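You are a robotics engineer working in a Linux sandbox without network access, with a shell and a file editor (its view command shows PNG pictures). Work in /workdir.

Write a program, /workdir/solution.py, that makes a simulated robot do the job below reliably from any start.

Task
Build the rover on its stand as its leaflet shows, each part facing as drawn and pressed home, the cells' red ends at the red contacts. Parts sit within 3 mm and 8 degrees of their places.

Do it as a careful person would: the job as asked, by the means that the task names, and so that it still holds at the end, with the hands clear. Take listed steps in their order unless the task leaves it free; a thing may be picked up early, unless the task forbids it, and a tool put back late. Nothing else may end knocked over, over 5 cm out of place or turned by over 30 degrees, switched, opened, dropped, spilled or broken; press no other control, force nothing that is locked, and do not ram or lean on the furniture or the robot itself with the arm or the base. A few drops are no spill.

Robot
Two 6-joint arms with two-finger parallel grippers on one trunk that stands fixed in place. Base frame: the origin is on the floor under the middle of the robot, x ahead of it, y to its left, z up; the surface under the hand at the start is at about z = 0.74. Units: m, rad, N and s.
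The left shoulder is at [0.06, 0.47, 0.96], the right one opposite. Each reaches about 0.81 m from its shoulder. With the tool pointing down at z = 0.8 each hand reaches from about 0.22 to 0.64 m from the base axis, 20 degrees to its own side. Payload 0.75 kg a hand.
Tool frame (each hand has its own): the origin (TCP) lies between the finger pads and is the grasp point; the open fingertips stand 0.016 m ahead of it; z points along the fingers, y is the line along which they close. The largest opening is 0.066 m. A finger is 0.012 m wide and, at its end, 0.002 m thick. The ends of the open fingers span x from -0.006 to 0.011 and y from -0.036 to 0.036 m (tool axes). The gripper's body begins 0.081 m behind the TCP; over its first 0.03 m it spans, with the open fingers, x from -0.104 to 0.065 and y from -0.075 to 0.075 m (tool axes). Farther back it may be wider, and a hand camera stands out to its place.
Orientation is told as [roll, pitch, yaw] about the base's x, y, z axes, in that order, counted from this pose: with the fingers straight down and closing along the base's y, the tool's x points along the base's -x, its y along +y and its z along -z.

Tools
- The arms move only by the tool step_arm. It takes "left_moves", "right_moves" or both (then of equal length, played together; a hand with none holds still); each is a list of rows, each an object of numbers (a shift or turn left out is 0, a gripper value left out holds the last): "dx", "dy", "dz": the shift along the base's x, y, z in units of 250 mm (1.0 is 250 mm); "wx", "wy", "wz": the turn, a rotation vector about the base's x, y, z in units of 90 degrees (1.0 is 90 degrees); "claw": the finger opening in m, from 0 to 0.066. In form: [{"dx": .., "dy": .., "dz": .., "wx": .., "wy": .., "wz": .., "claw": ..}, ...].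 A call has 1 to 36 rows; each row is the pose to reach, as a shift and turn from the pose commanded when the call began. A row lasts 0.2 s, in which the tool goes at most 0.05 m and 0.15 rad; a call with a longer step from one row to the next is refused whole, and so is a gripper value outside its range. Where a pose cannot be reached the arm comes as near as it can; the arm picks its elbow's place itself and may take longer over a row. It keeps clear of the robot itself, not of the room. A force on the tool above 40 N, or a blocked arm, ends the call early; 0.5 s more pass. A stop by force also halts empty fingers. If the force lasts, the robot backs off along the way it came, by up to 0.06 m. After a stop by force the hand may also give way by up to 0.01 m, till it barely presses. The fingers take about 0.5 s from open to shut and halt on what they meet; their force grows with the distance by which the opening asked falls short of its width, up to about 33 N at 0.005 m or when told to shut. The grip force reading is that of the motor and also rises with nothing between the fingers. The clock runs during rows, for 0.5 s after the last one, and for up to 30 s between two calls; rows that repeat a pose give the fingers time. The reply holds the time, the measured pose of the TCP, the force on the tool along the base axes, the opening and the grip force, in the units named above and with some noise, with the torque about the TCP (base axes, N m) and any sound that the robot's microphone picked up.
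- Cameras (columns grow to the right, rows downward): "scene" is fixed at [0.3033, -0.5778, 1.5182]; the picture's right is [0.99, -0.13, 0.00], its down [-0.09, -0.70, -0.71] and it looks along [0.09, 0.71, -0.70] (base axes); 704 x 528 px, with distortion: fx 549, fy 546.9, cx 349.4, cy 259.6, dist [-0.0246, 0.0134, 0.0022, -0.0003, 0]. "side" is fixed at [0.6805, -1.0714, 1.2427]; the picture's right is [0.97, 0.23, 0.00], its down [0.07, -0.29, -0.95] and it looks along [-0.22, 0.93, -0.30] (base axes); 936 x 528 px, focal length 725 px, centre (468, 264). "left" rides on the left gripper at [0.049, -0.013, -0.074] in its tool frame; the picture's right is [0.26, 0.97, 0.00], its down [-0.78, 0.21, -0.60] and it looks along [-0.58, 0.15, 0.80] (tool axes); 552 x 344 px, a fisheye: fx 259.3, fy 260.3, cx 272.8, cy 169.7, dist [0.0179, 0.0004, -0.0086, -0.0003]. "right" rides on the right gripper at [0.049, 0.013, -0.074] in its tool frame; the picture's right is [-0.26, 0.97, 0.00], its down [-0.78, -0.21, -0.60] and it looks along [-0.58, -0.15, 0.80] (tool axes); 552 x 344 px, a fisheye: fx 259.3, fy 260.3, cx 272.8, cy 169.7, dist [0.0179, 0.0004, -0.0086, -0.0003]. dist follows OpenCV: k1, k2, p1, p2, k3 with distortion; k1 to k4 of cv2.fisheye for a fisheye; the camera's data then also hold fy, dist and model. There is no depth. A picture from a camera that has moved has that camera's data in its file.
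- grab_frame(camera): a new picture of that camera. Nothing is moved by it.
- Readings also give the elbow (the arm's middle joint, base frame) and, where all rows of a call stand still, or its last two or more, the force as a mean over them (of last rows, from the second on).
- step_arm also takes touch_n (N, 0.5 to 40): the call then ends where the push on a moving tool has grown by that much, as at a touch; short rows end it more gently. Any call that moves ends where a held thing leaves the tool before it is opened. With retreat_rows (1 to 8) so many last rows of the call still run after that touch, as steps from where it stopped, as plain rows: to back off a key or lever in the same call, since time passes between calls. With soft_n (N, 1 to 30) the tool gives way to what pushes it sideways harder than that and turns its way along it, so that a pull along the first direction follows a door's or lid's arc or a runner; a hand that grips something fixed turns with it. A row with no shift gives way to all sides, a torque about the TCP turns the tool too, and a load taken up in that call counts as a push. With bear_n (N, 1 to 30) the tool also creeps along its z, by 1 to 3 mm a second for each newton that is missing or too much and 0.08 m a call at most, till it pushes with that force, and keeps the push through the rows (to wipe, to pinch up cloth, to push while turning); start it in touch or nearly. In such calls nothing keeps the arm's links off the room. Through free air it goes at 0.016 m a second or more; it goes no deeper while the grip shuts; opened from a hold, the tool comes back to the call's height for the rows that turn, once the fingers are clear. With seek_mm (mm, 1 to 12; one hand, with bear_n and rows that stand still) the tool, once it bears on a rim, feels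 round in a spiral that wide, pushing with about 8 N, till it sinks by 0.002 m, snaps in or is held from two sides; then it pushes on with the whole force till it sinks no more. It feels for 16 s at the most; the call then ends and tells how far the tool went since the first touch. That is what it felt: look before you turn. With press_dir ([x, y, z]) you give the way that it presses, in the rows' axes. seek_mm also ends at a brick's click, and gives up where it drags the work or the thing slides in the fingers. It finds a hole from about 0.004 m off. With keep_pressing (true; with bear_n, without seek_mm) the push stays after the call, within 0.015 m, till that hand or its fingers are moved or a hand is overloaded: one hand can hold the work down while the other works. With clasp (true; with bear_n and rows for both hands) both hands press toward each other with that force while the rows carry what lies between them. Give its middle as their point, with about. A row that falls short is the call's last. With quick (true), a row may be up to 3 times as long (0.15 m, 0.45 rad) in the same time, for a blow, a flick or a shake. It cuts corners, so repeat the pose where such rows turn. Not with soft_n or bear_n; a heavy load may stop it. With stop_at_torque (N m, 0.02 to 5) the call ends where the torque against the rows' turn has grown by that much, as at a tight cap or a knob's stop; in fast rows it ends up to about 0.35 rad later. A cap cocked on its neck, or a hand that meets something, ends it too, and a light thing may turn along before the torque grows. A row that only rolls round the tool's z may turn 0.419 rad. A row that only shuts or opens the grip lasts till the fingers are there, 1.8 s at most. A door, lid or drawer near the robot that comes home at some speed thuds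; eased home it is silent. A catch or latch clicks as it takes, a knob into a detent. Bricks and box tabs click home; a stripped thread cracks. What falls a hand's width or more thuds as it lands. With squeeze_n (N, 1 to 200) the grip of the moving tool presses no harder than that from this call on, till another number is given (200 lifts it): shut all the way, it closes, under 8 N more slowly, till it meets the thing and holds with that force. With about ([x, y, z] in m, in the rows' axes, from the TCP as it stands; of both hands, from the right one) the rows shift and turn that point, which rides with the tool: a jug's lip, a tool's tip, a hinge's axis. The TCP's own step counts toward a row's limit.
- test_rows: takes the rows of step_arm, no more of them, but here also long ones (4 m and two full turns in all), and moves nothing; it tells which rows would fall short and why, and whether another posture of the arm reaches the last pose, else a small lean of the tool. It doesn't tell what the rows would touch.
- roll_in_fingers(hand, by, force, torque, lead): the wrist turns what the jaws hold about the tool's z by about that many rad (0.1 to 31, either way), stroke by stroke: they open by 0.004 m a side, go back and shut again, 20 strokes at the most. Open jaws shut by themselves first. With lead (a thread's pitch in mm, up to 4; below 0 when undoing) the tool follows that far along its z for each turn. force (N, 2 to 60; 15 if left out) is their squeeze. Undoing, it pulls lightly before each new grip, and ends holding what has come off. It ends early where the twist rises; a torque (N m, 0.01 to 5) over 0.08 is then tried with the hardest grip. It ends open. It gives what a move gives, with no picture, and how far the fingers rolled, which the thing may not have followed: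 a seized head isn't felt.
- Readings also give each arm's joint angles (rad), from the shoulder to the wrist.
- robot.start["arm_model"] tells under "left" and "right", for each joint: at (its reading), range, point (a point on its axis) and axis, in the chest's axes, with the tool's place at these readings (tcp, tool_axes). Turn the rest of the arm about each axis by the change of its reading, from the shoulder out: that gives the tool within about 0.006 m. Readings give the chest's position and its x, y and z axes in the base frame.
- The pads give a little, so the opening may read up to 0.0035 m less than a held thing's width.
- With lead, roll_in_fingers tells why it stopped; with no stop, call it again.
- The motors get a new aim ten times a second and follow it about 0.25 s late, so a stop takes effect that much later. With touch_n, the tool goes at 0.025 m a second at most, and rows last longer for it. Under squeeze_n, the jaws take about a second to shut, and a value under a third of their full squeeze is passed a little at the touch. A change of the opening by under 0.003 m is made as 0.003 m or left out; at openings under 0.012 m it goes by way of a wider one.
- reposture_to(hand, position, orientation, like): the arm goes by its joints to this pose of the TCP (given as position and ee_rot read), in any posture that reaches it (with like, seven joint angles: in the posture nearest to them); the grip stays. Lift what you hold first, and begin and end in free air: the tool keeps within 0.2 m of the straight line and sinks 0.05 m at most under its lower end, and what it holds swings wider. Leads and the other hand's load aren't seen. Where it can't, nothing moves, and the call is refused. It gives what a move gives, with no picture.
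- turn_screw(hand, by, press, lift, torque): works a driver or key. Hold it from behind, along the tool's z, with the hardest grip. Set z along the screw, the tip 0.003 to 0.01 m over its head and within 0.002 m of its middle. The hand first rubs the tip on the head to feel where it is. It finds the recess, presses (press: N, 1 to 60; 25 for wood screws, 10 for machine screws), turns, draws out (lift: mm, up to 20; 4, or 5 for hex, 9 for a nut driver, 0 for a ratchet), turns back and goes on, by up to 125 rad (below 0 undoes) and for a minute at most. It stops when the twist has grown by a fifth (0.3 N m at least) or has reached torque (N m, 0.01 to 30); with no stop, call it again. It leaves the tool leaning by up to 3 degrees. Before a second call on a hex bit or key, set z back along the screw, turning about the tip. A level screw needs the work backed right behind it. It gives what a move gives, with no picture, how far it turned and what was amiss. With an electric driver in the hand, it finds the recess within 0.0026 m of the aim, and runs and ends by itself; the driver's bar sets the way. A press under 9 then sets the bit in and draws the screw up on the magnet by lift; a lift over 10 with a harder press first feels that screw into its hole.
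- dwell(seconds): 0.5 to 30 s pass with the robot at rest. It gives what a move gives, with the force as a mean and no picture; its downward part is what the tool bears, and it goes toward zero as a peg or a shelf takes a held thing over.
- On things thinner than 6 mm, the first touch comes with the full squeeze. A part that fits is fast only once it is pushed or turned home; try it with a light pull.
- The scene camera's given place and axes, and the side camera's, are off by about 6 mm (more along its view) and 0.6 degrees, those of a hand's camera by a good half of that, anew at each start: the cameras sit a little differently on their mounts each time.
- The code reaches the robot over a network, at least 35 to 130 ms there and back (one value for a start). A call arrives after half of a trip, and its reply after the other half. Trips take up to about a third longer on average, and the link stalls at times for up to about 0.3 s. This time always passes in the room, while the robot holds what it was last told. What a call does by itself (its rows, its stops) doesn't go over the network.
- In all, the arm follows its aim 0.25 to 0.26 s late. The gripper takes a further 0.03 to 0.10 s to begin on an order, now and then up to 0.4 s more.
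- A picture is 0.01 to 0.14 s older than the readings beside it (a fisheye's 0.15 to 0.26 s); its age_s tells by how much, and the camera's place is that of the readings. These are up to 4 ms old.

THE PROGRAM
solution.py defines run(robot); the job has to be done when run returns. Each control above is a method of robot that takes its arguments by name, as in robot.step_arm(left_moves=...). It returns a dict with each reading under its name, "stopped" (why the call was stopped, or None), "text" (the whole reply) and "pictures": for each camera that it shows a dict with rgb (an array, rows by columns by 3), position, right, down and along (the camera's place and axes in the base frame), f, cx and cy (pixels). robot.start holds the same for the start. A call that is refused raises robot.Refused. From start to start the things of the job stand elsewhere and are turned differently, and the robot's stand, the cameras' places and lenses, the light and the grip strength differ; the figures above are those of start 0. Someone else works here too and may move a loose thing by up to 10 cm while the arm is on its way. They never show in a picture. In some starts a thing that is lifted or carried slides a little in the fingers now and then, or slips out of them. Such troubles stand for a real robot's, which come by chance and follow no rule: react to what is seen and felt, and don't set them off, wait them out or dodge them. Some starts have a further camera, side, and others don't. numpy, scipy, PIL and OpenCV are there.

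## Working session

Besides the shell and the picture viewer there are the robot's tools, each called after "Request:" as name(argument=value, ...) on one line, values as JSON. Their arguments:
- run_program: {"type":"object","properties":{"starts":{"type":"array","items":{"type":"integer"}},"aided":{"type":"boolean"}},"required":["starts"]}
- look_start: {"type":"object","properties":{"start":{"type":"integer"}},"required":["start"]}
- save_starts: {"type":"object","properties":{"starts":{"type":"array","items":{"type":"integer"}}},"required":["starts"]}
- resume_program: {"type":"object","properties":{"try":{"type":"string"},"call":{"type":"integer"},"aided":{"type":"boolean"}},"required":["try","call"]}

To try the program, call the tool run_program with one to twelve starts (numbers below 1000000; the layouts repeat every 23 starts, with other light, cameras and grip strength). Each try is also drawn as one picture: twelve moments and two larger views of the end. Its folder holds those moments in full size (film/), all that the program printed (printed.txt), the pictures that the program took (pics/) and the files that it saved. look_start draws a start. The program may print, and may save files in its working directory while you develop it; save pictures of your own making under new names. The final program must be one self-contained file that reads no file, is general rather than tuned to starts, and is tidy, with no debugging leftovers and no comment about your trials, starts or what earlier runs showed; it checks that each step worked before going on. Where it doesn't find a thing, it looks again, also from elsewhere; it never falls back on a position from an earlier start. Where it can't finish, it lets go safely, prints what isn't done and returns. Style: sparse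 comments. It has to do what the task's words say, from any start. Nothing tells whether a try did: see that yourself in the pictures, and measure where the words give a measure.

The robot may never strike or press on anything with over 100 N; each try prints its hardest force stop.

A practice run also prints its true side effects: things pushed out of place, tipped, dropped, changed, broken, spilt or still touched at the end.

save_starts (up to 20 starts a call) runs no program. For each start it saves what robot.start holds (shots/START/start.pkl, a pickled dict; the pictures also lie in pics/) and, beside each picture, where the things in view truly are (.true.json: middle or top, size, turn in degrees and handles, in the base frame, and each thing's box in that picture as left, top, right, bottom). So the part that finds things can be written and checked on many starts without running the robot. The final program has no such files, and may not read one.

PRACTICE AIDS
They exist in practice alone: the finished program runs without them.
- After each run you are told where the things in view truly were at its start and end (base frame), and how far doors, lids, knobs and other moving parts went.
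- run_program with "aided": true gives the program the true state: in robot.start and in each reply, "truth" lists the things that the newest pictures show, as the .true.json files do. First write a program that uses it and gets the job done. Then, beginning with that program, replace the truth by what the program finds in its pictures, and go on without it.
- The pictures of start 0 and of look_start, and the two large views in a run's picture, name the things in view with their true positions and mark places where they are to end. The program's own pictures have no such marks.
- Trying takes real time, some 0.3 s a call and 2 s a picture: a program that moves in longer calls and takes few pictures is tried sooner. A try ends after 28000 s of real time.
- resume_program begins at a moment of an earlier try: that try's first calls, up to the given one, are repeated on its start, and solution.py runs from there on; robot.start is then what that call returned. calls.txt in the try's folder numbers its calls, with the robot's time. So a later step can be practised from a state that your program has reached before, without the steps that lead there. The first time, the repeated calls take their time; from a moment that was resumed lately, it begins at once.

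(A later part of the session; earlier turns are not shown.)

```bash
cd /workdir; cat src/c_models.py
```

```text
# ---------------------------------------------------------------- shapes
# The world's origin is on the mat under the middle of the chassis. A part's origin is the
# middle of the end that goes in first, and its axes are the world's once it is in place.

def both(*values):
    return itertools.product(*[(-v, v) for v in values])


def chassis():
    deck = 54.6
    solids = [box("blue", (0, 0), (110.0, 41.37), (51.80, deck), corner=2.0),
              box("black", (-55.55, 0), (9.00, 7.55), (deck, 68.45), 1.70),
              box("black", (-81.40, 0), (3.80, 7.50), (deck, 69.40), 1.40),
              box("black", (-104.25, 0), (5.30, 17.65), (deck, 63.05), 2.45),
              box("black", (63.60, -28.80), (3.55, 9.80), (deck, 63.41), 2.30),
              rod("black", (86.60, 0), [(10.65, deck), (10.65, 77.50)], 7.30)]
    for side in (-1, 1):
        solids.append(rod("black", (-58.55, side * 30.75), [(6.80, deck), (6.80, 63.40)], 4.60))
        for x in (-30.70, 44.90):
            solids += [rod("white", (x, side * 21.90), [(2.90, deck), (2.90, 81.50)]),
                       rod("white", (x, side * 21.90), [(1.44, 81.50), (1.44, 85.40), (0.5, 87.40)])]
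        for x in (-38.75, 52.90):
            solids.append(box("yellow", (x, side * 29.0), (17.60, 10.60), (30.00, 51.80)))
        for x in (-44.50, 59.00):
            solids += [rod("white", (x, 40.70), [(4.80, side * 39.6), (4.80, side * 46.70)], axis="y"),
                       rod("white", (x, 40.70), [(2.60, side * 46.70), (2.60, side * 57.90), (1.2, side * 60.60)], axis="y")]
    for x in (-9.80, 24.00):
        solids += [box("black", (x, 0), (12.35, 36.60), (deck, 56.50)),
                   box("black", (x, 34.80), (5.95, 1.90), (56.50, 72.30)),
                   box("red", (x, -34.80), (5.95, 1.90), (56.50, 72.30)),
                   box("red", (x, -24.80), (6.00, 7.00), (56.50, 56.8))]
        solids += [box("black", (x + a, b), (1.30, 2.91), (56.50, 66.30)) for a, b in both(11.00, 19.85)]
    return solids


def fixtures():
    plates = [((7.3, 0), (88, 41.2)), ((-97.5, 159.5), (42, 42)), ((92.1, 239.3), (32, 95)), ((102.1, -224.2), (25, 110)),
              ((-2.7, -224.2), (18, 100)), ((-102.6, -214.2), (13, 35)), ((-67.5, 274.6), (30, 19.5))]
    pockets = [((102.1, -224.2), (9.3, 7.8), 16.7), ((102.1, -296.2), (4.3, 8.1), 15.7), ((-2.7, -156.2), (5.9, 16), 12.8),
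               ((-2.7, -216.2), (4.1, 10.4), 11.7), ((-102.6, -214.2), (5.9, 18.3), 12.8)]
    pockets += [((x, 159.8), (12.5, 35.8), 10) for x in (-115.7, -75.7)]
    pockets += [((92.2, 171 + 46 * k), (26.5, 13.4), 14) for k in range(4)]
    solids = [box("white", at, half, (0, 4)) for at, half in plates]
    solids += [box("white", at, half, (4, top), 2.9) for at, half, top in pockets]
    solids += [rod("white", (-2.7, y), [(7.0, 4), (7.0, 12.9)], 3.8) for y in (-258.1, -298.1)]
    solids += [box("white", (-67.5, y), (30, 4), (4, 10)) for y in (259.1, 289.5)]
    return solids + [rod("white", (102.1, -146.2), [(9.8, 4), (9.8, 16.8)], 6.3), box("white", (7.3, 0), (73, 14), (4, 51))]


def bench():
    return [box("mat", (112.5, 0), (304.5, 393.5), (-1.0, 0), corner=20.0),
            box("wood", (150, -400), (367, 833), (-30, -1.0))]


def next_station():
    return [box("blind", (150, -730), (367, 230), (0, 120))]


def leaflet():
    return [box("white", (0, 0), (1.5, 213.5), (0, 299.0))]


def leaflet_foot():
    return [box("white", (95.5, 0), (95.5, 213.5), (0, 2.0))]


def cell():
    return [rod("red", (0, 9.0), [(9.0, -32.5), (9.0, -20.00)], axis="y"),
            rod("lime", (0, 9.0), [(9.0, -20.00), (9.0, 32.5)], axis="y")]


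def lamp():
    return [rod("silver", (0, 0), [(3.5, 0), (3.5, 8.0)]),
            rod("orange", (0, 0), [(7.0, 8.0), (7.0, 19.0), (5.6, 22.8), (0.5, 24.0)])]


def fuse():
    return [box("silver", (0, 0), (0.8, 7.3), (0, 7.0)),
            box("pink", (0, 0), (2.5, 9.5), (7.0, 20.0))]


def computer():
    solids = [box("green", (0, 0), (44.0, 28.0), (0, 1.6), corner=2.5),
              box("black", (6.0, 0), (12.2, 12.2), (1.6, 6.2), 1.8),
              box("black", (6.0, 0), (7.5, 7.5), (1.6, 2.4)),
              box("black", (-27.0, 0), (4.6, 14.7), (1.6, 9.6), 1.8)]
    solids += [box("silver", (35.5, y), (8.4, 7.2), (1.6, 16.6)) for y in (-8.0, 8.0)]
    return solids + [rod("silver", at, [(3.2, 1.6), (3.2, 1.7)], 1.6) for at in both(38.0, 22.0)]


def motor_board():
    solids = [box("black", (0, 0), (2.2, 12.5), (0, 7.5)),
              box("red", (0, 0), (12.0, 20.0), (7.5, 9.1)),
              box("black", (6.0, 0), (3.5, 5.5), (9.1, 9.9))]
    for side in (-1, 1):
        solids += [box("blue", (-7.0, side * 10.0), (4.3, 9.0), (9.1, 18.7)),
                   rod("silver", (7.0, side * 14.0), [(3.4, 9.1), (3.4, 19.0)])]
    return solids


def heat_sink():
    pins = (-8.7, -2.9, 2.9, 8.7)
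    return [box("copper", (0, 0), (10.0, 10.0), (0, 5.0))] + [
        box("copper", (x, y), (1.3, 1.3), (5.0, 16.0)) for x in pins for y in pins]


def scanner():
    return [rod("black", (0, 0), [(6.0, 0), (6.0, 12.0)]),
            rod("white", (0, 0), [(21.0, 12.0), (21.0, 21.8)]),
            rod("black", (0, 0), [(19.3, 21.8), (19.3, 28.8)]),
            rod("white", (0, 0), [(21.0, 28.8), (21.0, 33.8), (19.1, 36.0)])]


def bumper():
    return [box("black", (0, 0), (2.6, 15.0), (0, 8.0)),
            box("red", (0, 0), (6.0, 50.0), (8.0, 20.0), corner=3.0)]


def mast():
    return [box("grey", (0, 0), (6.0, 4.5), (0, 12.0)),
            box("grey", (0, 0), (8.0, 6.6), (12.0, 74.60)),
            box("grey", (-2.00, 0), (11.00, 17.0), (74.60, 102.0)),
            rod("black", (0, 88.0), [(7.0, -18.0), (7.0, -12.0)], axis="x")]


def range_sensor():
    return [box("black", (0, 0), (1.2, 5.0), (0, 11.0)),
            box("teal", (0, 0), (1.2, 22.5), (11.0, 32.0))] + [
        rod("silver", (y, 21.8), [(8.0, -13.6), (8.0, -1.2)], axis="x") for y in (-13.0, 13.0)]


def wheel():
    return [rod("black", (0, 0), [(26.00, -10.0), (27.0, -8.00), (27.0, 8.00), (26.00, 10.0)], 20.00, axis="y"),
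            rod("yellow", (0, 0), [(20.00, -8.01), (20.00, 8.01)], 2.70, axis="y")]


def fingers(gap, colour):
    blade = [(x, y, 16) for x in (-3.05, 6.7) for y in (-0.05, 2.15)] + [(17.7, 6.2, -36), (17.7, 25, -36), (-19, 25, -36)]
    blade += [(-28.5, 7.3, -57), (-28.5, 27.1, -57), (18.2, 7.3, -57), (18.2, 27.1, -57)]
    boss = loft([(circle(9.6), y) for y in (7.5, 26.6)], (16.8, -49.2), "y")
    root = loft([(rectangle(19.1, 9.5), z) for z in (-81, -57)], (-0.9, 17.5), "z")
    return [(colour, (np.array(points) + (0, gap / 2, 0)) * (1, side, 1), None, 0, "z")
            for side in (1, -1) for points in (blade, boss, root)]


@functools.cache
def hand_spheres(side):
    """Centres, radii and, for the fingers, the side to which they open; far from the tips they leave more room."""
    rows = []
    for h in (1.2, 3.5, 6.5, 10.3, 15, 21, 28.5, 38, 50, 65, 83):
        k = min(h, 58)
        r = 1.0 + 0.16 * k
        for x in np.linspace(-3.05 - 0.35 * k + r, 6.7 + 0.21 * k - r, 4 if h < 5 else 3):
            rows += [(x, s * (0.12 * k + r), 16 - h, r + 0.05 * h, s) for s in (-1, 1)]
    rows += [(17, s * 17, -49, 15, s) for s in (-1, 1)]
    rows += [(0, y, -99, 27, 0) for y in (-56, -28, 0, 28, 56)]
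    rows += [(0, 0, -130, 44, 0), (0, 0, -165, 44, 0), (0, 0, -200, 50, 0), (-45, 0, -112, 27, 0),
             (-80, -8, -104, 34, 0), (-80, 8, -104, 34, 0), (52, 13 * side, -86, 23, 0), (35, 13 * side, -110, 23, 0)]
    rows = np.array(rows)
    return rows[:, :3], rows[:, 3], rows[:, 4]


def hand_at(Ts, gap, side=0):
    """Spheres that fill a hand at each tool pose."""
    centres, radii, opening = hand_spheres(side)
    local = centres + (np.minimum(gap, 66.0)[..., None] * opening / 2)[..., None] * EY
    return local @ np.swapaxes(Ts[..., :3, :3], -1, -2) + Ts[..., None, :3, 3], radii
```

```bash
cd /workdir; cat src/e_arm.py
```

```text
# ---------------------------------------------------------------- arms

SAG = np.array([0, 2.5, 2.5, 7, 7, 50]) / 1000
PLAY = np.array([1.5, 9, 5, 2, 3, 2]) / 1000


def gravity_torque(chain, q):
    upper, fore, _, R, elbow, wrist = chain.links(q)
    J, tcp, torque = chain.jacobian(q), wrist + R[:, 2] * HAND_LENGTH, np.zeros(6)
    for mass, at, joints in ((0.8, chain.shoulder + upper @ (20, 0, 206), 2), (0.75, elbow + fore[:, 2] * 190, 3),
                             (0.12, wrist + R[:, 2] * 45, 5), (0.6, tcp + R @ (-24, 0, -90), 6)):
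        weight = -9.81e-3 * mass * EZ
        torque[:joints] += (np.r_[weight, np.cross(at - tcp, weight)] @ J)[:joints]
    return torque


class Calibration:
    """Where the fingers truly are at given joint readings, learnt from pictures of the chassis."""

    LOCAL = np.array([0.04, 0.06, 0.06, 0.15, 0.15, 0.2]) * DEG
    SPAN = np.array([0.25, 0.25, 0.3, 0.5, 0.5, 0.7])

    def __init__(self, chain):
        self.chain, self.offsets, self.sightings = chain, np.zeros(6), []

    def features(self, q):
        """The nudges that each source of error, at its usual size, gives the tool."""
        q = q + self.offsets
        upper, fore, _, R, _, wrist = self.chain.links(q)
        J, torque, nothing = self.chain.jacobian(q), gravity_torque(self.chain, q), np.zeros((3, 2))
        lever = wrist + R[:, 2] * HAND_LENGTH - self.chain.shoulder
        return np.hstack([
            J * np.array([1, 1.5, 2, 3, 3, 3]) * DEG,
            np.r_[np.diag([12.0, 12, 3]), np.zeros((3, 3))],
            np.array([np.r_[np.cross(e, lever), e] for e in (EX, EY)]).T * 0.3 * DEG,
            np.r_[np.c_[upper[:, 2], fore[:, 2]], nothing] * 2,
            np.r_[R, np.zeros((3, 3))] * 2,
            np.r_[nothing, R[:, :2]] * 0.5 * DEG,
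            (J * torque)[:, 1:] * np.array([0.2, 0.5, 2, 2, 5]) * DEG,
            (J * np.tanh(torque / (1, 1, 1, 0.05, 0.05, 0.01)))[:, 3:] * 0.5 * DEG]), J * self.LOCAL

    def kinship(self, a, b):
        return np.exp(-0.5 * (((a[:, None] - b) / self.SPAN) ** 2).sum(2)).repeat(6, 0).repeat(6, 1)

    def add(self, q, T, info):
        self.sightings = self.sightings[:12] + self.sightings[12:][-70:] + [(q, T, info)]
        self.qs = np.array([q for q, _, _ in self.sightings])
        for again in (True, False):
            F, local = (np.vstack(x) for x in zip(*map(self.features, self.qs)))
            covariance = F @ F.T + local @ local.T * self.kinship(self.qs, self.qs)
            errors = []
            for k, (q, T, info) in enumerate(self.sightings):
                rows = slice(6 * k, 6 * k + 6)
                covariance[rows, rows] += (np.linalg.inv(info + belief(50, 20)) + np.linalg.inv(belief(0.2, 0.08))
                                           + 0.3 * local[rows] @ local[rows].T)
                errors.append(between(self.chain.forward(q + self.offsets), T) + self.chain.jacobian(q + self.offsets) @ self.offsets)
            self.F, self.local, self.inverse = F, local, np.linalg.inv(covariance)
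            self.weights = self.inverse @ np.concatenate(errors)
            if again:
                self.offsets = (F.T @ self.weights)[:6] * np.array([1, 1.5, 2, 3, 3, 3]) * DEG

    def predict(self, q):
        """The tool's pose and its covariance."""
        T, (F, local) = self.chain.forward(q + self.offsets), self.features(q)
        covariance = F @ F.T + 1.3 * local @ local.T
        if not self.sightings:
            return T, covariance
        shared = F @ self.F.T + local @ self.local.T * self.kinship(q[None], self.qs)
        step = shared @ self.weights - self.chain.jacobian(q + self.offsets) @ self.offsets
        return nudged(T, step), covariance - shared @ self.inverse @ shared.T


class Link:
    """The robot and its latest readings."""

    def __init__(self, robot):
        self.robot, self.reply = robot, robot.start

    def step(self, **arguments):
        self.reply = self.robot.step_arm(**arguments)
        return self.reply

    def picture(self, camera):
        return Picture(self.robot.grab_frame(camera=camera)["pictures"][camera])


class Arm:
    def __init__(self, link, name):
        self.link, self.name, self.side = link, name, -1 if name == "left" else 1
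        start = link.reply
        shoulder = np.array(start["chest position"]) + np.array(start["arm_model"][name]["point"][1]) @ np.array(start["chest axes"])
        self.motors = Chain(self.side, shoulder * 1000)
        self.mount = nominal_mount(self.side)
        self.lag, self.rest = np.zeros(6), self.q
        self.grey, self.load = None, None
        self.home = self.motors.solve(pose((300, -480 * self.side, 1010), TOOL_DOWN))[0]
        self.set_origin(pose())

    def set_origin(self, T):
        self.chain = Chain(self.side, apply(inv(T), self.motors.shoulder), -rotvec(T)[2])
        self.calibration = Calibration(self.chain)

    def reading(self, name):
        return np.array(self.link.reply[f"{self.name}_{name}"])

    @property
    def q(self):
        R = Rotation.from_euler("xyz", self.reading("ee_rot")).as_matrix() @ TOOL_DOWN
        return self.motors.solve(pose(self.reading("position") * 1000, R))[0]

    @property
    def gap(self):
        return float(self.reading("finger_gap")) * 1000

    @property
    def tool(self):
        return self.calibration.predict(self.q)[0]

    def joints(self, T):
        q = self.chain.solve(T)[0] - self.calibration.offsets
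        for _ in range(3):
            J = self.chain.jacobian(q + self.calibration.offsets)
            q = q + np.clip(np.linalg.solve(J, between(self.calibration.predict(q)[0], T)), -0.1, 0.1)
        return q

    def strain(self, Ts):
        """Rough joint readings for many tool poses, and how awkward each is; inf where out of reach."""
        true, reach = self.chain.solve(Ts)
        q = true - self.calibration.offsets
        room = np.minimum(q - JOINT_RANGE[:, 0], JOINT_RANGE[:, 1] - q)
        room[..., 2] = np.minimum(room[..., 2], np.minimum(q[..., 2], true[..., 2]) - 0.46)
        room[..., 3] -= 0.5
        room[..., 4] = np.minimum(room[..., 4], q[..., 4] - 0.2)
        cost = (np.maximum(1 - room / (0.2, 0.1, 0.4, 0.6, 0.3, 0.3), 0) ** 2).sum(-1)
        *_, fore, _, R, _, wrist = self.chain.links(true)
        block = R @ (-80, 0, HAND_LENGTH - 104)
        folded = np.linalg.norm(block - fore[..., 2] * np.minimum((block * fore[..., 2]).sum(-1), 0)[..., None], axis=-1) < 85
        return q, np.where((room.min(-1) > 0.04) & (reach > 280) & ~folded, cost, np.inf)

    def limb(self, q):
        """Spheres along the forearm."""
        *_, elbow, wrist = self.chain.links(q + self.calibration.offsets)
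        return elbow[..., None, :] + (wrist - elbow)[..., None, :] * np.linspace(0, 0.8, 5)[:, None], np.full(5, 50.0)

    def spaced(self, path, pace):
        """Joint angles for the rows along a path, eased at both ends."""
        fine = np.vstack([np.linspace(a, b, int(np.abs(b - a).max() / 0.02) + 2) for a, b in zip(path, path[1:])])
        Ts = self.motors.forward(fine)
        turn = np.linalg.norm(np.diff(Ts[:, :3, :3], axis=0), axis=(1, 2)) / np.sqrt(2)
        shift = np.linalg.norm(np.diff(Ts[:, :3, 3], axis=0), axis=1)
        way = np.r_[0, np.cumsum(np.max([shift / 45, turn / 0.14, np.abs(np.diff(fine, axis=0)).max(1) / 0.2], 0) / pace + 1e-9)]
        n = int(np.ceil(way[-1] + (1 if way[-1] > 1 else 0)))
        strides = np.r_[0.5, np.ones(n - 2), 0.5] if n > 1 else np.ones(1)
        marks = np.cumsum(strides) / strides.sum() * way[-1]
        return np.stack([np.interp(marks, way, column) for column in fine.T], 1)

    def aim(self, q, lag):
        return self.motors.forward(q - SAG * gravity_torque(self.motors, q) + lag)

    def rows(self, start, aims, claw):
        rows = []
        for aim in aims:
            step = between(start, aim) / (250, 250, 250, np.pi / 2, np.pi / 2, np.pi / 2)
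            rows.append(dict(zip(("dx", "dy", "dz", "wx", "wy", "wz"), step.tolist())))
            if claw is not None:
                rows[-1]["claw"] = float(np.clip(claw, 0, 66)) / 1000
        return {f"{self.name}_moves": rows}

    def follow(self, path, pace=1.0, claw=None, hold=1, **options):
        """Runs through joint waypoints, allowing for sag and friction; False if that was cut short."""
        begin = self.q
        lag = np.clip(self.lag - (begin - self.rest), -PLAY, PLAY)
        start, aims, anchor, asked = self.aim(begin, lag), [], begin, lag
        for q in self.spaced([begin, *path], pace):
            moved = np.abs(q - anchor) > 0.0004
            asked, anchor = np.where(moved, PLAY * np.sign(q - anchor), asked), np.where(moved, q, anchor)
            aim, before = self.aim(q, asked), aims[-1] if aims else start
            if (np.array(apart(before, aim)) > (49, 0.147)).any():
                aims.append(nudged(before, between(before, aim) / 2))
            aims.append(aim)
        aims += aims[-1:] * hold
        done = True
        while aims and done:
            count = 20 if len(aims) > 22 else min(len(aims), 22)
            reply = self.link.step(**self.rows(start, aims[:count], claw), **options)
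            done = not reply["stopped"] and "out of reach" not in reply["text"]
            start, aims = aims[count - 1], aims[count:]
        self.rest = self.q
        left = np.where(np.abs(path[-1] - begin) > 0.03, 0, path[-1] - self.rest)
        self.lag = np.clip(asked + left, -PLAY, PLAY) * done
        return done

    def stay(self, rows=1, claw=None, **options):
        return self.link.step(**self.rows(np.eye(4), [np.eye(4)] * rows, claw), **options)

    def glide(self, T, pace=0.5, **options):
        """Goes to a tool pose in a straight line."""
        now = self.tool
        step = between(now, T)
        count = int(np.linalg.norm(step[:3]) / 20) + 1
        return self.follow([self.joints(nudged(now, step * k / count)) for k in range(1, count + 1)], pace, **options)

    def settle(self, T, point=(0, 0, 0), tolerance=0.5, loose=None, tries=5):
        """Steers a point of the tool to its place at pose T, caring little about the loose direction."""
        W = np.diag([1, 1, 1, 30, 30, 30.0])
        if loose is not None:
            W[:3, :3] -= 0.8 * np.outer(loose, loose)
        for attempt in range(tries + 1):
            q, now = self.q, self.tool
            error = W @ between(now @ pose(point), T @ pose(point))
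            miss = max(np.linalg.norm(error[:3]), np.linalg.norm(error[3:]))
            if miss < tolerance or attempt == tries:
                return miss
            J = self.chain.jacobian(q + self.calibration.offsets)
            J[:3] += np.cross(J[3:].T, now[:3, :3] @ point).T
            J = W @ J
            step = np.linalg.solve(J, error)
            # The big joints stick when they turn back, so small errors are left to the others.
            free = ~((PLAY > 0.004) & (step * self.lag < 0) & (np.abs(step) < 0.006))
            step = np.zeros(6)
            step[free] = np.linalg.lstsq(J[:, free], error, rcond=None)[0]
            if not self.follow([q + np.clip(step, -0.1, 0.1)]):
                return np.inf
```

```bash
cd /workdir; cat src/d_vis.py
```

```text
# ---------------------------------------------------------------- pictures

class Picture:
    """A camera picture; T is the camera's pose in whatever frame the caller works in."""

    def __init__(self, data):
        self.rgb = data["rgb"]
        self.focal = np.array([data["f"], data.get("fy", data["f"])])
        self.centre = np.array([data["cx"], data["cy"]])
        self.dist = np.array(data.get("dist", np.zeros(5)), float)
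        self.fisheye = data.get("model") == "fisheye"
        u, _, v = np.linalg.svd(np.array([data["right"], data["down"], data["along"]]).T)
        self.T = pose(np.array(data["position"]) * 1000, u @ v)
        self.size = np.array(self.rgb.shape[1::-1])
        self.smooth = cv2.GaussianBlur(self.rgb.astype(np.float32), (0, 0), 0.6)
        self.grey = np.array([125, 120, 125], np.float32)
        self.bodies, self.hands, self.layers = [], [], {}

    def posed(self, T, bodies):
        """The same picture with its camera's pose and the bodies known to be in it."""
        other = copy.copy(self)
        for cached in ("backdrop", "clues"):
            vars(other).pop(cached, None)
        other.T, other.bodies = T, bodies
        if T is not self.T:
            other.layers = {}
            other.balance()
        return other

    def balance(self):
        """Takes the white balance from where the mat should show."""
        points = np.array([(x, y, 0) for x in range(-180, 401, 20) for y in range(-380, 381, 20)], float)
        points = points[self.inside(self.project(points), 10)]
        colour = cast(self.bodies, self.T[:3, 3], unit(points - self.T[:3, 3]))[1]
        points = points[colour == COLOUR_NAMES.index("mat")]
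        if len(points) >= 25:
            self.grey = np.median(sample(self.smooth, self.project(points)), 0)

    def backdrop(self):
        """Depth and colour of the known bodies at each pixel."""
        u, v = np.meshgrid(*(np.arange(0.5, n, 2) for n in self.size))
        pixels, rays = np.c_[u.ravel(), v.ravel()], None
        depth, colour = np.where(self.inside(pixels, 1), np.float32(5000), 0), np.full(u.size, -1, np.int8)
        for shape, T in self.bodies:
            if (shape, T.tobytes()) not in self.layers:
                rays = self.rays(pixels) if rays is None else rays
                d, c, _, body = cast([(shape, T)], self.T[:3, 3], rays)
                self.layers[shape, T.tobytes()] = np.flatnonzero(body == 0), d[body == 0].astype(np.float32), c[body == 0].astype(np.int8)
            index, d, c = self.layers[shape, T.tobytes()]
            nearer = d < depth[index]
            depth[index[nearer]], colour[index[nearer]] = d[nearer], c[nearer]
        return [x.reshape(u.shape).repeat(2, 0).repeat(2, 1)[:self.size[1], :self.size[0]] for x in (depth, colour)]

    def clues(self):
        return Clues(self, self.T[:3, 3] + self.T[:3, 2], 1000)

    def hint(self, colours):
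        """Where the picture shows these colours, or without any, edges, that nothing known explains."""
        known = cv2.erode((self.backdrop[1] >= 0).astype(np.uint8), np.ones((7, 7))) > 0
        if colours:
            return np.max([self.clues.favour(COLOUR_NAMES.index(c)) for c in colours], 0).clip(0) * known
        edges = np.linalg.norm(cv2.GaussianBlur(self.clues.edges, (0, 0), 1.5), axis=2)
        plain = (self.clues.favour(COLOUR_NAMES.index("grey")) > -0.7) & known
        return cv2.GaussianBlur((edges - 0.15).clip(0) * plain, (0, 0), 3)

    def tones(self, rgb):
        """Brightness and two hue coordinates, measured against the mat."""
        x = rgb / self.grey
        mean = x.mean(-1)
        return np.stack([np.log(mean + 0.12), (x[..., 0] - x[..., 1]) / (mean + 0.25),
                         ((x[..., 0] + x[..., 1]) / 2 - x[..., 2]) / (mean + 0.25)], -1)

    def project(self, points):
        x, y, z = ((np.atleast_2d(points) - self.T[:3, 3]) @ self.T[:3, :3]).T
        d = self.dist
        if self.fisheye:
            r = np.maximum(np.hypot(x, y), 1e-9)
            a = np.minimum(np.arctan2(r, z), 1.6)
            s = a * (1 + a * a * (d[0] + a * a * (d[1] + a * a * (d[2] + a * a * d[3])))) / r
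            s = np.where(a < 1.3, s, 3 / r)
            return np.c_[x * s, y * s] * self.focal + self.centre
        x, y = np.clip(np.array([x, y]) / np.maximum(z, 1e-3), -1.5, 1.5)
        r2 = x * x + y * y
        s = 1 + r2 * (d[0] + r2 * (d[1] + r2 * d[4]))
        return np.c_[x * s + 2 * d[2] * x * y + d[3] * (r2 + 2 * x * x),
                     y * s + 2 * d[3] * x * y + d[2] * (r2 + 2 * y * y)] * self.focal + self.centre

    def rays(self, pixels):
        x, y = ((np.atleast_2d(pixels) - self.centre) / self.focal).T
        d = self.dist
        if self.fisheye:
            r = np.maximum(np.hypot(x, y), 1e-9)
            a = r
            for _ in range(5):
                a = r / (1 + a * a * (d[0] + a * a * (d[1] + a * a * (d[2] + a * a * d[3]))))
            return np.c_[x * np.sin(a) / r, y * np.sin(a) / r, np.cos(a)] @ self.T[:3, :3].T
        u, v = x, y
        for _ in range(5):
            r2 = u * u + v * v
            s = 1 + r2 * (d[0] + r2 * (d[1] + r2 * d[4]))
            u, v = ((x - 2 * d[2] * u * v - d[3] * (r2 + 2 * u * u)) / s,
                    (y - 2 * d[3] * u * v - d[2] * (r2 + 2 * v * v)) / s)
        return unit(np.c_[u, v, np.ones_like(u)]) @ self.T[:3, :3].T

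    def inside(self, pixels, margin=3):
        ok = ((pixels >= margin) & (pixels <= self.size - 1 - margin)).all(-1)
        if self.fisheye:
            ok &= np.linalg.norm(pixels - self.centre, axis=-1) < 0.485 * self.size[0] - margin
        return ok

    def on_plane(self, pixels, z):
        rays = self.rays(pixels)
        return self.T[:3, 3] + rays * ((z - self.T[2, 3]) / np.minimum(rays[:, 2], -1e-3))[:, None]


def likeness(tones, colours):
    """How well each row of tones suits that row's colour, from 0 to 1."""
    z = (tones - TONE_MEANS[colours][:, None]) @ TONE_SCALES[colours]
    return 1 / (1 + ((z * z) @ (1 / 9, 1 / 14, 1 / 24)) ** 2)


def density(tones, colour):
    z = (tones - TONE_MEANS[colour].astype(np.float32)) @ TONE_SCALES[colour].astype(np.float32)
    x = 1 / (1 + np.einsum("...i,...i->...", z, z) / 5)
    return (x * x) ** 2 * np.float32(np.linalg.det(TONE_SCALES[colour]))


def sample(image, pixels):
    flat = pixels.reshape(-1, 2).astype(np.float32)
    padded = np.resize(flat, (len(flat) // 512 + 1, 512, 2))
    values = cv2.remap(image, padded, None, cv2.INTER_LINEAR, borderMode=cv2.BORDER_REPLICATE)
    return values.reshape(-1, *image.shape[2:])[:len(flat)].reshape(*pixels.shape[:-1], *image.shape[2:])


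class Outline:
    """The edge points of a body that a picture should show, with their matches in it."""

    def __init__(self, picture, shape, T, others=(), gap=3.0):
        self.picture = picture
        eye = picture.T[:3, 3]
        local = shape.points - apply(inv(T), eye)
        facing = (shape.normals * local[:, None]).sum(2) < 0
        reach = np.linalg.norm(local, axis=1)
        index = np.flatnonzero((shape.sharp | (facing[:, 0] != facing[:, 1]))
                               & (shape.lot * gap < shape.spacing * picture.focal[0] / reach))
        X = apply(T, shape.points[index])
        pixels = picture.project(X)
        along = picture.project(X + 0.1 * shape.tangents[index] @ T[:3, :3].T) - pixels
        keep = picture.inside(pixels) & (np.linalg.norm(along, axis=1) * reach[index] > 0.03 * picture.focal[0])
        index, pixels, across = index[keep], pixels[keep], unit(along[keep])[:, ::-1] * (1, -1)
        probes = pixels + np.array([-0.12, 0.12, -1.8, 1.8])[:, None, None] * across
        hits = cast([(shape, T), *others], eye, picture.rays(probes.reshape(-1, 2)))
        depth, colour, normal, body = (h.reshape(4, len(index), *h.shape[1:]) for h in hits)
        depth = np.minimum(depth, 1e5)
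        step = np.abs(depth[0] - depth[1]) > 1.5 + reach[index] * 0.005
        keep = ((np.abs(depth[:2].min(0) - reach[index]) < 0.5 + reach[index] * 0.006)
                & ((colour[0] != colour[1]) | step | ((normal[0] * normal[1]).sum(1) < 0.75))
                & ~(colour == COLOUR_NAMES.index("blind")).any(0))
        clean = [(colour[k] == colour[k + 2]) & (((normal[k] * normal[k + 2]).sum(1) > 0.5) | (body[k] < 0)) for k in (0, 1)]
        self.index, self.pixels, self.across = index[keep], pixels[keep], across[keep]
        self.points = shape.points[self.index]
        self.sides = colour[:2, keep].T
        self.upward = normal[:2, keep, 2].T
        self.clean = (clean[0] & clean[1])[keep]

    def match(self, width):
        """Looks across each edge point for the likeliest colour steps."""
        pace = 0.5 if width <= 4 else 1.0
        offsets = np.arange(-width - 3, width + 3.01, pace)
        grid = self.pixels[:, None] + offsets[None, :, None] * self.across[:, None]
        along = (self.across[:, ::-1] * (1, -1))[:, None]
        profile = sum(sample(self.picture.smooth, grid + k * along) for k in (-1.2, 0, 1.2)) / 3
        k = int(1 / pace)
        slope = np.zeros_like(profile)
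        slope[:, k:-k] = profile[:, 2 * k:] - profile[:, :-2 * k]
        size = np.linalg.norm(slope, axis=2)
        before, after = np.roll(size, 1, 1), np.roll(size, -1, 1)
        peak = (size > before) & (size >= after) & (np.abs(offsets) <= width)
        fine = offsets + pace * 0.5 * (before - after) / np.minimum(before + after - 2 * size, -1e-6)
        score = peak * self.plausible(profile, size, 2 * k)
        best = np.argsort(-score, 1)[:, :5]
        self.offsets, self.scores = np.take_along_axis(fine, best, 1), np.take_along_axis(score, best, 1)
        self.offsets[self.scores <= 0] = 0
        self.scores *= np.where(self.clean, 1, 0.3)[:, None]
        return self

    def plausible(self, profile, size, k):
        tones = self.picture.tones(profile)
        near, far = np.roll(tones, k, 1), np.roll(tones, -k, 1)
        a, b = self.sides.T
        fits = []
        for own, other, here in ((a, b, near), (b, a, far)):
            known = likeness(here, own)
            rival = likeness(here, other)
            fits.append(np.where((own < 0)[:, None], 0.8 - 0.7 * rival, known / np.maximum(known + 0.5 * rival * (own != other)[:, None], 0.7)))
        return fits[0] * fits[1] * np.where(a == b, 0.4, 1.5)[:, None] * size ** 2 / (size ** 2 + 12 ** 2)

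    def linear(self, T):
        """Where the points lie across their edges at pose T, and how that changes with a nudge."""
        X = apply(T, self.points)
        pixels = self.picture.project(X)
        gradient = np.stack([((self.picture.project(X + 0.01 * e) - pixels) * self.across).sum(1) * 100
                             for e in (EX, EY, EZ)], 1)
        return ((pixels - self.pixels) * self.across).sum(1), np.c_[gradient, np.cross(X - T[:3, 3], gradient)]

    def assign(self, now, sigma):
        """Weight and residual of each point, its matches weighed by how near they lie."""
        gaps = self.offsets - now[:, None]
        w = self.scores * np.exp(-0.5 * (gaps / sigma) ** 2)
        total = w.sum(1)
        return total / (total + 0.15), (w * gaps).sum(1) / (total + 1e-9)


def belief(shift, turn, R=np.eye(3)):
    """Information matrix for standard errors in mm and degrees along the axes R."""
    blocks = [R @ np.diag(1 / np.broadcast_to(s, 3) ** 2.0) @ R.T for s in (np.array(shift), np.array(turn) * DEG)]
    return np.block([[blocks[0], np.zeros((3, 3))], [np.zeros((3, 3)), blocks[1]]])


def fit_edges(shape, T, views, prior, widths=(8, 4, 2), anchor=None, gap=3.0, slack=(0.6, 0.3), rim=False):
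    """Fits a body's pose to (picture, other bodies) views; gives the pose, its information and the outlines.

    slack is how far the views may disagree, in mm and degrees; with rim only clear silhouette edges count."""
    anchor = T if anchor is None else anchor
    slack = belief(*slack) if len(views) > 1 else belief(0.02, 0.01)
    own = [T] * len(views)
    for width in widths:
        outlines = [Outline(p, shape, A, others, gap).match(width) for (p, others), A in zip(views, own)]
        for o in outlines if rim else ():
            o.scores *= (o.sides[:, :1] != o.sides[:, 1:]) * (o.scores > 0.3)
        lines = [o.linear(A) for o, A in zip(outlines, own)]
        offsets, steps = [between(T, A) for A in own], [np.zeros(6)] * len(views)
        held = prior @ between(T, anchor)
        for sigma in np.geomspace(width * 0.6, max(width * 0.15, 0.45), 8):
            info, pull, terms = np.zeros((6, 6)), held, []
            for outline, (now, J), offset, step in zip(outlines, lines, offsets, steps):
                w, r = outline.assign(now + J @ step, sigma)
                w = w / (1.0 + sigma ** 2)
                H = (J.T * w) @ J
                b, G = J.T @ (w * r) + H @ step, np.linalg.inv(H + slack)
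                info, pull = info + slack @ G @ H, pull + slack @ G @ (b + H @ offset)
                terms.append((G, b - slack @ offset))
            common = np.linalg.solve(info + prior, pull)
            steps = [G @ (b + slack @ common) for G, b in terms]
        T, own = nudged(T, common), [nudged(A, step) for A, step in zip(own, steps)]
        for outline, (now, J), step in zip(outlines, lines, steps):
            outline.weights, outline.residuals = outline.assign(now + J @ step, 0.7)
    return T, (info + info.T) / 2, outlines


# ---------------------------------------------------------------- pose search

def sphere_points(n):
    z, a = 1 - (np.arange(n) + 0.5) * 2 / n, np.arange(n) * 2.399963
    return np.c_[np.sqrt(1 - z * z) * np.cos(a), np.sqrt(1 - z * z) * np.sin(a), z]


class Looks:
    """Samples of a shape's faces and edges as they show from each of many directions."""

    DIRECTIONS, FACES, EDGES = sphere_points(200), 80, 60

    def __init__(self, shape):
        n = len(self.DIRECTIONS)
        self.shape, self.ready = shape, np.zeros(n, bool)
        self.points = np.zeros((n, self.FACES + 2 * self.EDGES, 3), np.float32)
        self.colours, self.area, self.length = np.zeros((n, self.FACES), int), np.zeros(n), np.zeros(n)
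        self.usual_area, self.usual_length = 1.5 * shape.half @ np.roll(shape.half, 1), 5 * shape.half.sum()

    def index(self, directions):
        index = (directions @ self.DIRECTIONS.T).argmax(1)
        for k in np.unique(index[~self.ready[index]]):
            self.draw(k)
        return index

    def draw(self, k):
        shape, R = self.shape, swing(EZ, self.DIRECTIONS[k])
        eye = shape.middle + R[:, 2] * (120 + 3 * shape.radius)
        flat = (shape.vertices - shape.middle) @ R[:, :2]
        low, size = flat.min(0), np.ptp(flat, axis=0)
        lattice = (np.arange(600)[:, None] * (0.754878, 0.569840)) % 1
        rays = unit(shape.middle + (low + lattice * size) @ R[:, :2].T - eye)
        depth, which, _ = shape.cast(eye, rays)
        hit = np.flatnonzero(which >= 0)
        faces = np.resize(hit, self.FACES)
        to = shape.points - eye
        facing = (shape.normals * to[:, None]).sum(2) < 0
        weight = np.where(facing[:, 0] != facing[:, 1], 1, 0.5 * (shape.sharp & facing[:, 0]))
        weight = weight * np.linalg.norm(np.cross(shape.tangents, R[:, 2]), axis=1)
        edges = np.flatnonzero(shape.lot < weight)
        edges = edges[shape.cast(eye, unit(to[edges]))[0] > np.linalg.norm(to[edges], axis=1) - 0.5]
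        self.area[k], self.length[k] = size.prod() * len(hit) / 600, len(edges) * shape.spacing
        edges = edges[np.linspace(0, len(edges) - 1, self.EDGES).astype(int)]
        self.points[k] = np.vstack([eye + rays[faces] * depth[faces, None], shape.points[edges],
                                    shape.points[edges] + 0.5 * shape.tangents[edges]])
        self.colours[k], self.ready[k] = shape.colours[which[faces]], True


class Clues:
    """What speaks for a body near a spot in a picture: colours and edges that the known bodies don't explain."""

    def __init__(self, picture, spot, radius):
        self.picture, self.maps = picture, {}
        self.scale = picture.focal[0] / np.linalg.norm(spot - picture.T[:3, 3])
        centre, half = picture.project(spot)[0], 1.3 * radius * self.scale + 8
        self.low = np.clip(centre - half, 0, picture.size - 8).astype(int)
        self.high = np.clip(centre + half, self.low + 8, picture.size).astype(int)
        window = np.s_[self.low[1]:self.high[1], self.low[0]:self.high[0]]
        self.depth, known = (x[window] for x in picture.backdrop)
        self.rgb = picture.smooth[window]
        self.tones = picture.tones(self.rgb)
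        self.usual = 0.02
        for colour, name in enumerate(COLOUR_NAMES):
            here = cv2.blur((known == colour).astype(np.float32), (5, 5))
            self.usual = self.usual + (np.minimum(2 * here, 1) * 0.6 + (0.1 if name == "mat" else 0.01)) * density(self.tones, colour)
        gx, gy = (cv2.Sobel(self.rgb, -1, *d, scale=1 / 8) for d in ((1, 0), (0, 1)))
        xx, yy, xy = (gx * gx).sum(2), (gy * gy).sum(2), (gx * gy).sum(2)
        floor = 6 + 6 * np.percentile(xx + yy, 35)
        drawn = cv2.morphologyEx(known.astype(np.uint8), cv2.MORPH_GRADIENT, np.ones((5, 5))) > 0
        self.edges = np.stack([yy - xx, -2 * xy], -1) * (np.where(drawn, np.float32(0.3), 1) / (xx + yy + floor))[..., None]

    def favour(self, colour):
        p = density(self.tones, colour)
        return (p - self.usual) / (p + self.usual)

    def blurred(self, colours, blur):
        if (colours, blur) not in self.maps:
            maps = np.dstack([self.favour(c) for c in colours] + [self.edges * np.float32(np.hypot(1, blur / 2))])
            self.maps[colours, blur] = cv2.GaussianBlur(maps, (0, 0), blur)
        return self.maps[colours, blur]

    def scores(self, looks, Ts, spread):
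        """Colour and edge support for each pose, about 1 at best; spread is the poses' error in mm."""
        colours = np.unique(looks.shape.colours)
        maps = self.blurred(tuple(colours), 2.0 ** np.clip(np.round(np.log2(0.5 * spread * self.scale)), -1, 3))
        eye, R, p = self.picture.T[:3, 3], Ts[:, :3, :3], Ts[:, :3, 3]
        index = looks.index(np.einsum("hji,hj->hi", R, eye - p) - looks.shape.middle)
        points = looks.points[index] @ R.transpose(0, 2, 1) + p[:, None]
        pixels = self.picture.project(points.reshape(-1, 3)).reshape(len(Ts), -1, 2) - self.low
        n, m = looks.FACES, looks.FACES + looks.EDGES
        at = np.clip(pixels[:, :m] + 0.5, 0, self.high - self.low - 1)
        u, v = at.astype(int).transpose(2, 0, 1)
        shown = (length(at - pixels[:, :m]) < 2) & (self.depth[v, u] > length(points[:, :m] - eye) - 3 - spread)
        faces = maps[v[:, :n], u[:, :n], np.searchsorted(colours, looks.colours[index])]
        dx, dy = unit(pixels[:, m:] - pixels[:, n:m]).transpose(2, 0, 1)
        edges = maps[v[:, n:], u[:, n:], -2] * (dx * dx - dy * dy) + maps[v[:, n:], u[:, n:], -1] * 2 * dx * dy
        return ((faces * shown[:, :n]).mean(1) * looks.area[index] / looks.usual_area,
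                ((edges - 0.15) * shown[:, n:]).mean(1) * looks.length[index] / looks.usual_length)


def jittered(Ts, centre, shift, turn, copies):
    """Copies of each pose, moved at random about a point of the body; the first copy stays."""
    size = RANDOM.uniform(0.3, 1, (len(Ts), copies, 2, 1)) * (RANDOM.random((len(Ts), copies, 2, 1)) < 0.8)
    size[:, 0] = 0
    steps = RANDOM.normal(size=(len(Ts), copies, 2, 3)) * size
    R = Rotation.from_rotvec((steps[:, :, 1] * turn).reshape(-1, 3)).as_matrix().reshape(len(Ts), copies, 3, 3) @ Ts[:, None, :3, :3]
    return poses((Ts[:, :3, :3] @ centre + Ts[:, :3, 3])[:, None] + steps[:, :, 0] * shift - R @ centre, R)


def anneal(score, Ts, centre, shifts, turns, copies=24):
    """Lets each pose climb score(poses, spread) in ever smaller random steps; the best comes first."""
    for shift, turn in zip(shifts, turns):
        tried = jittered(Ts, centre, shift, turn * DEG, copies)
        scores = score(tried.reshape(-1, 4, 4), np.max(shift)).reshape(len(Ts), copies)
        Ts = tried[np.arange(len(Ts)), scores.argmax(1)]
    order = np.argsort(-scores.max(1))
    return Ts[order], scores.max(1)[order]
```

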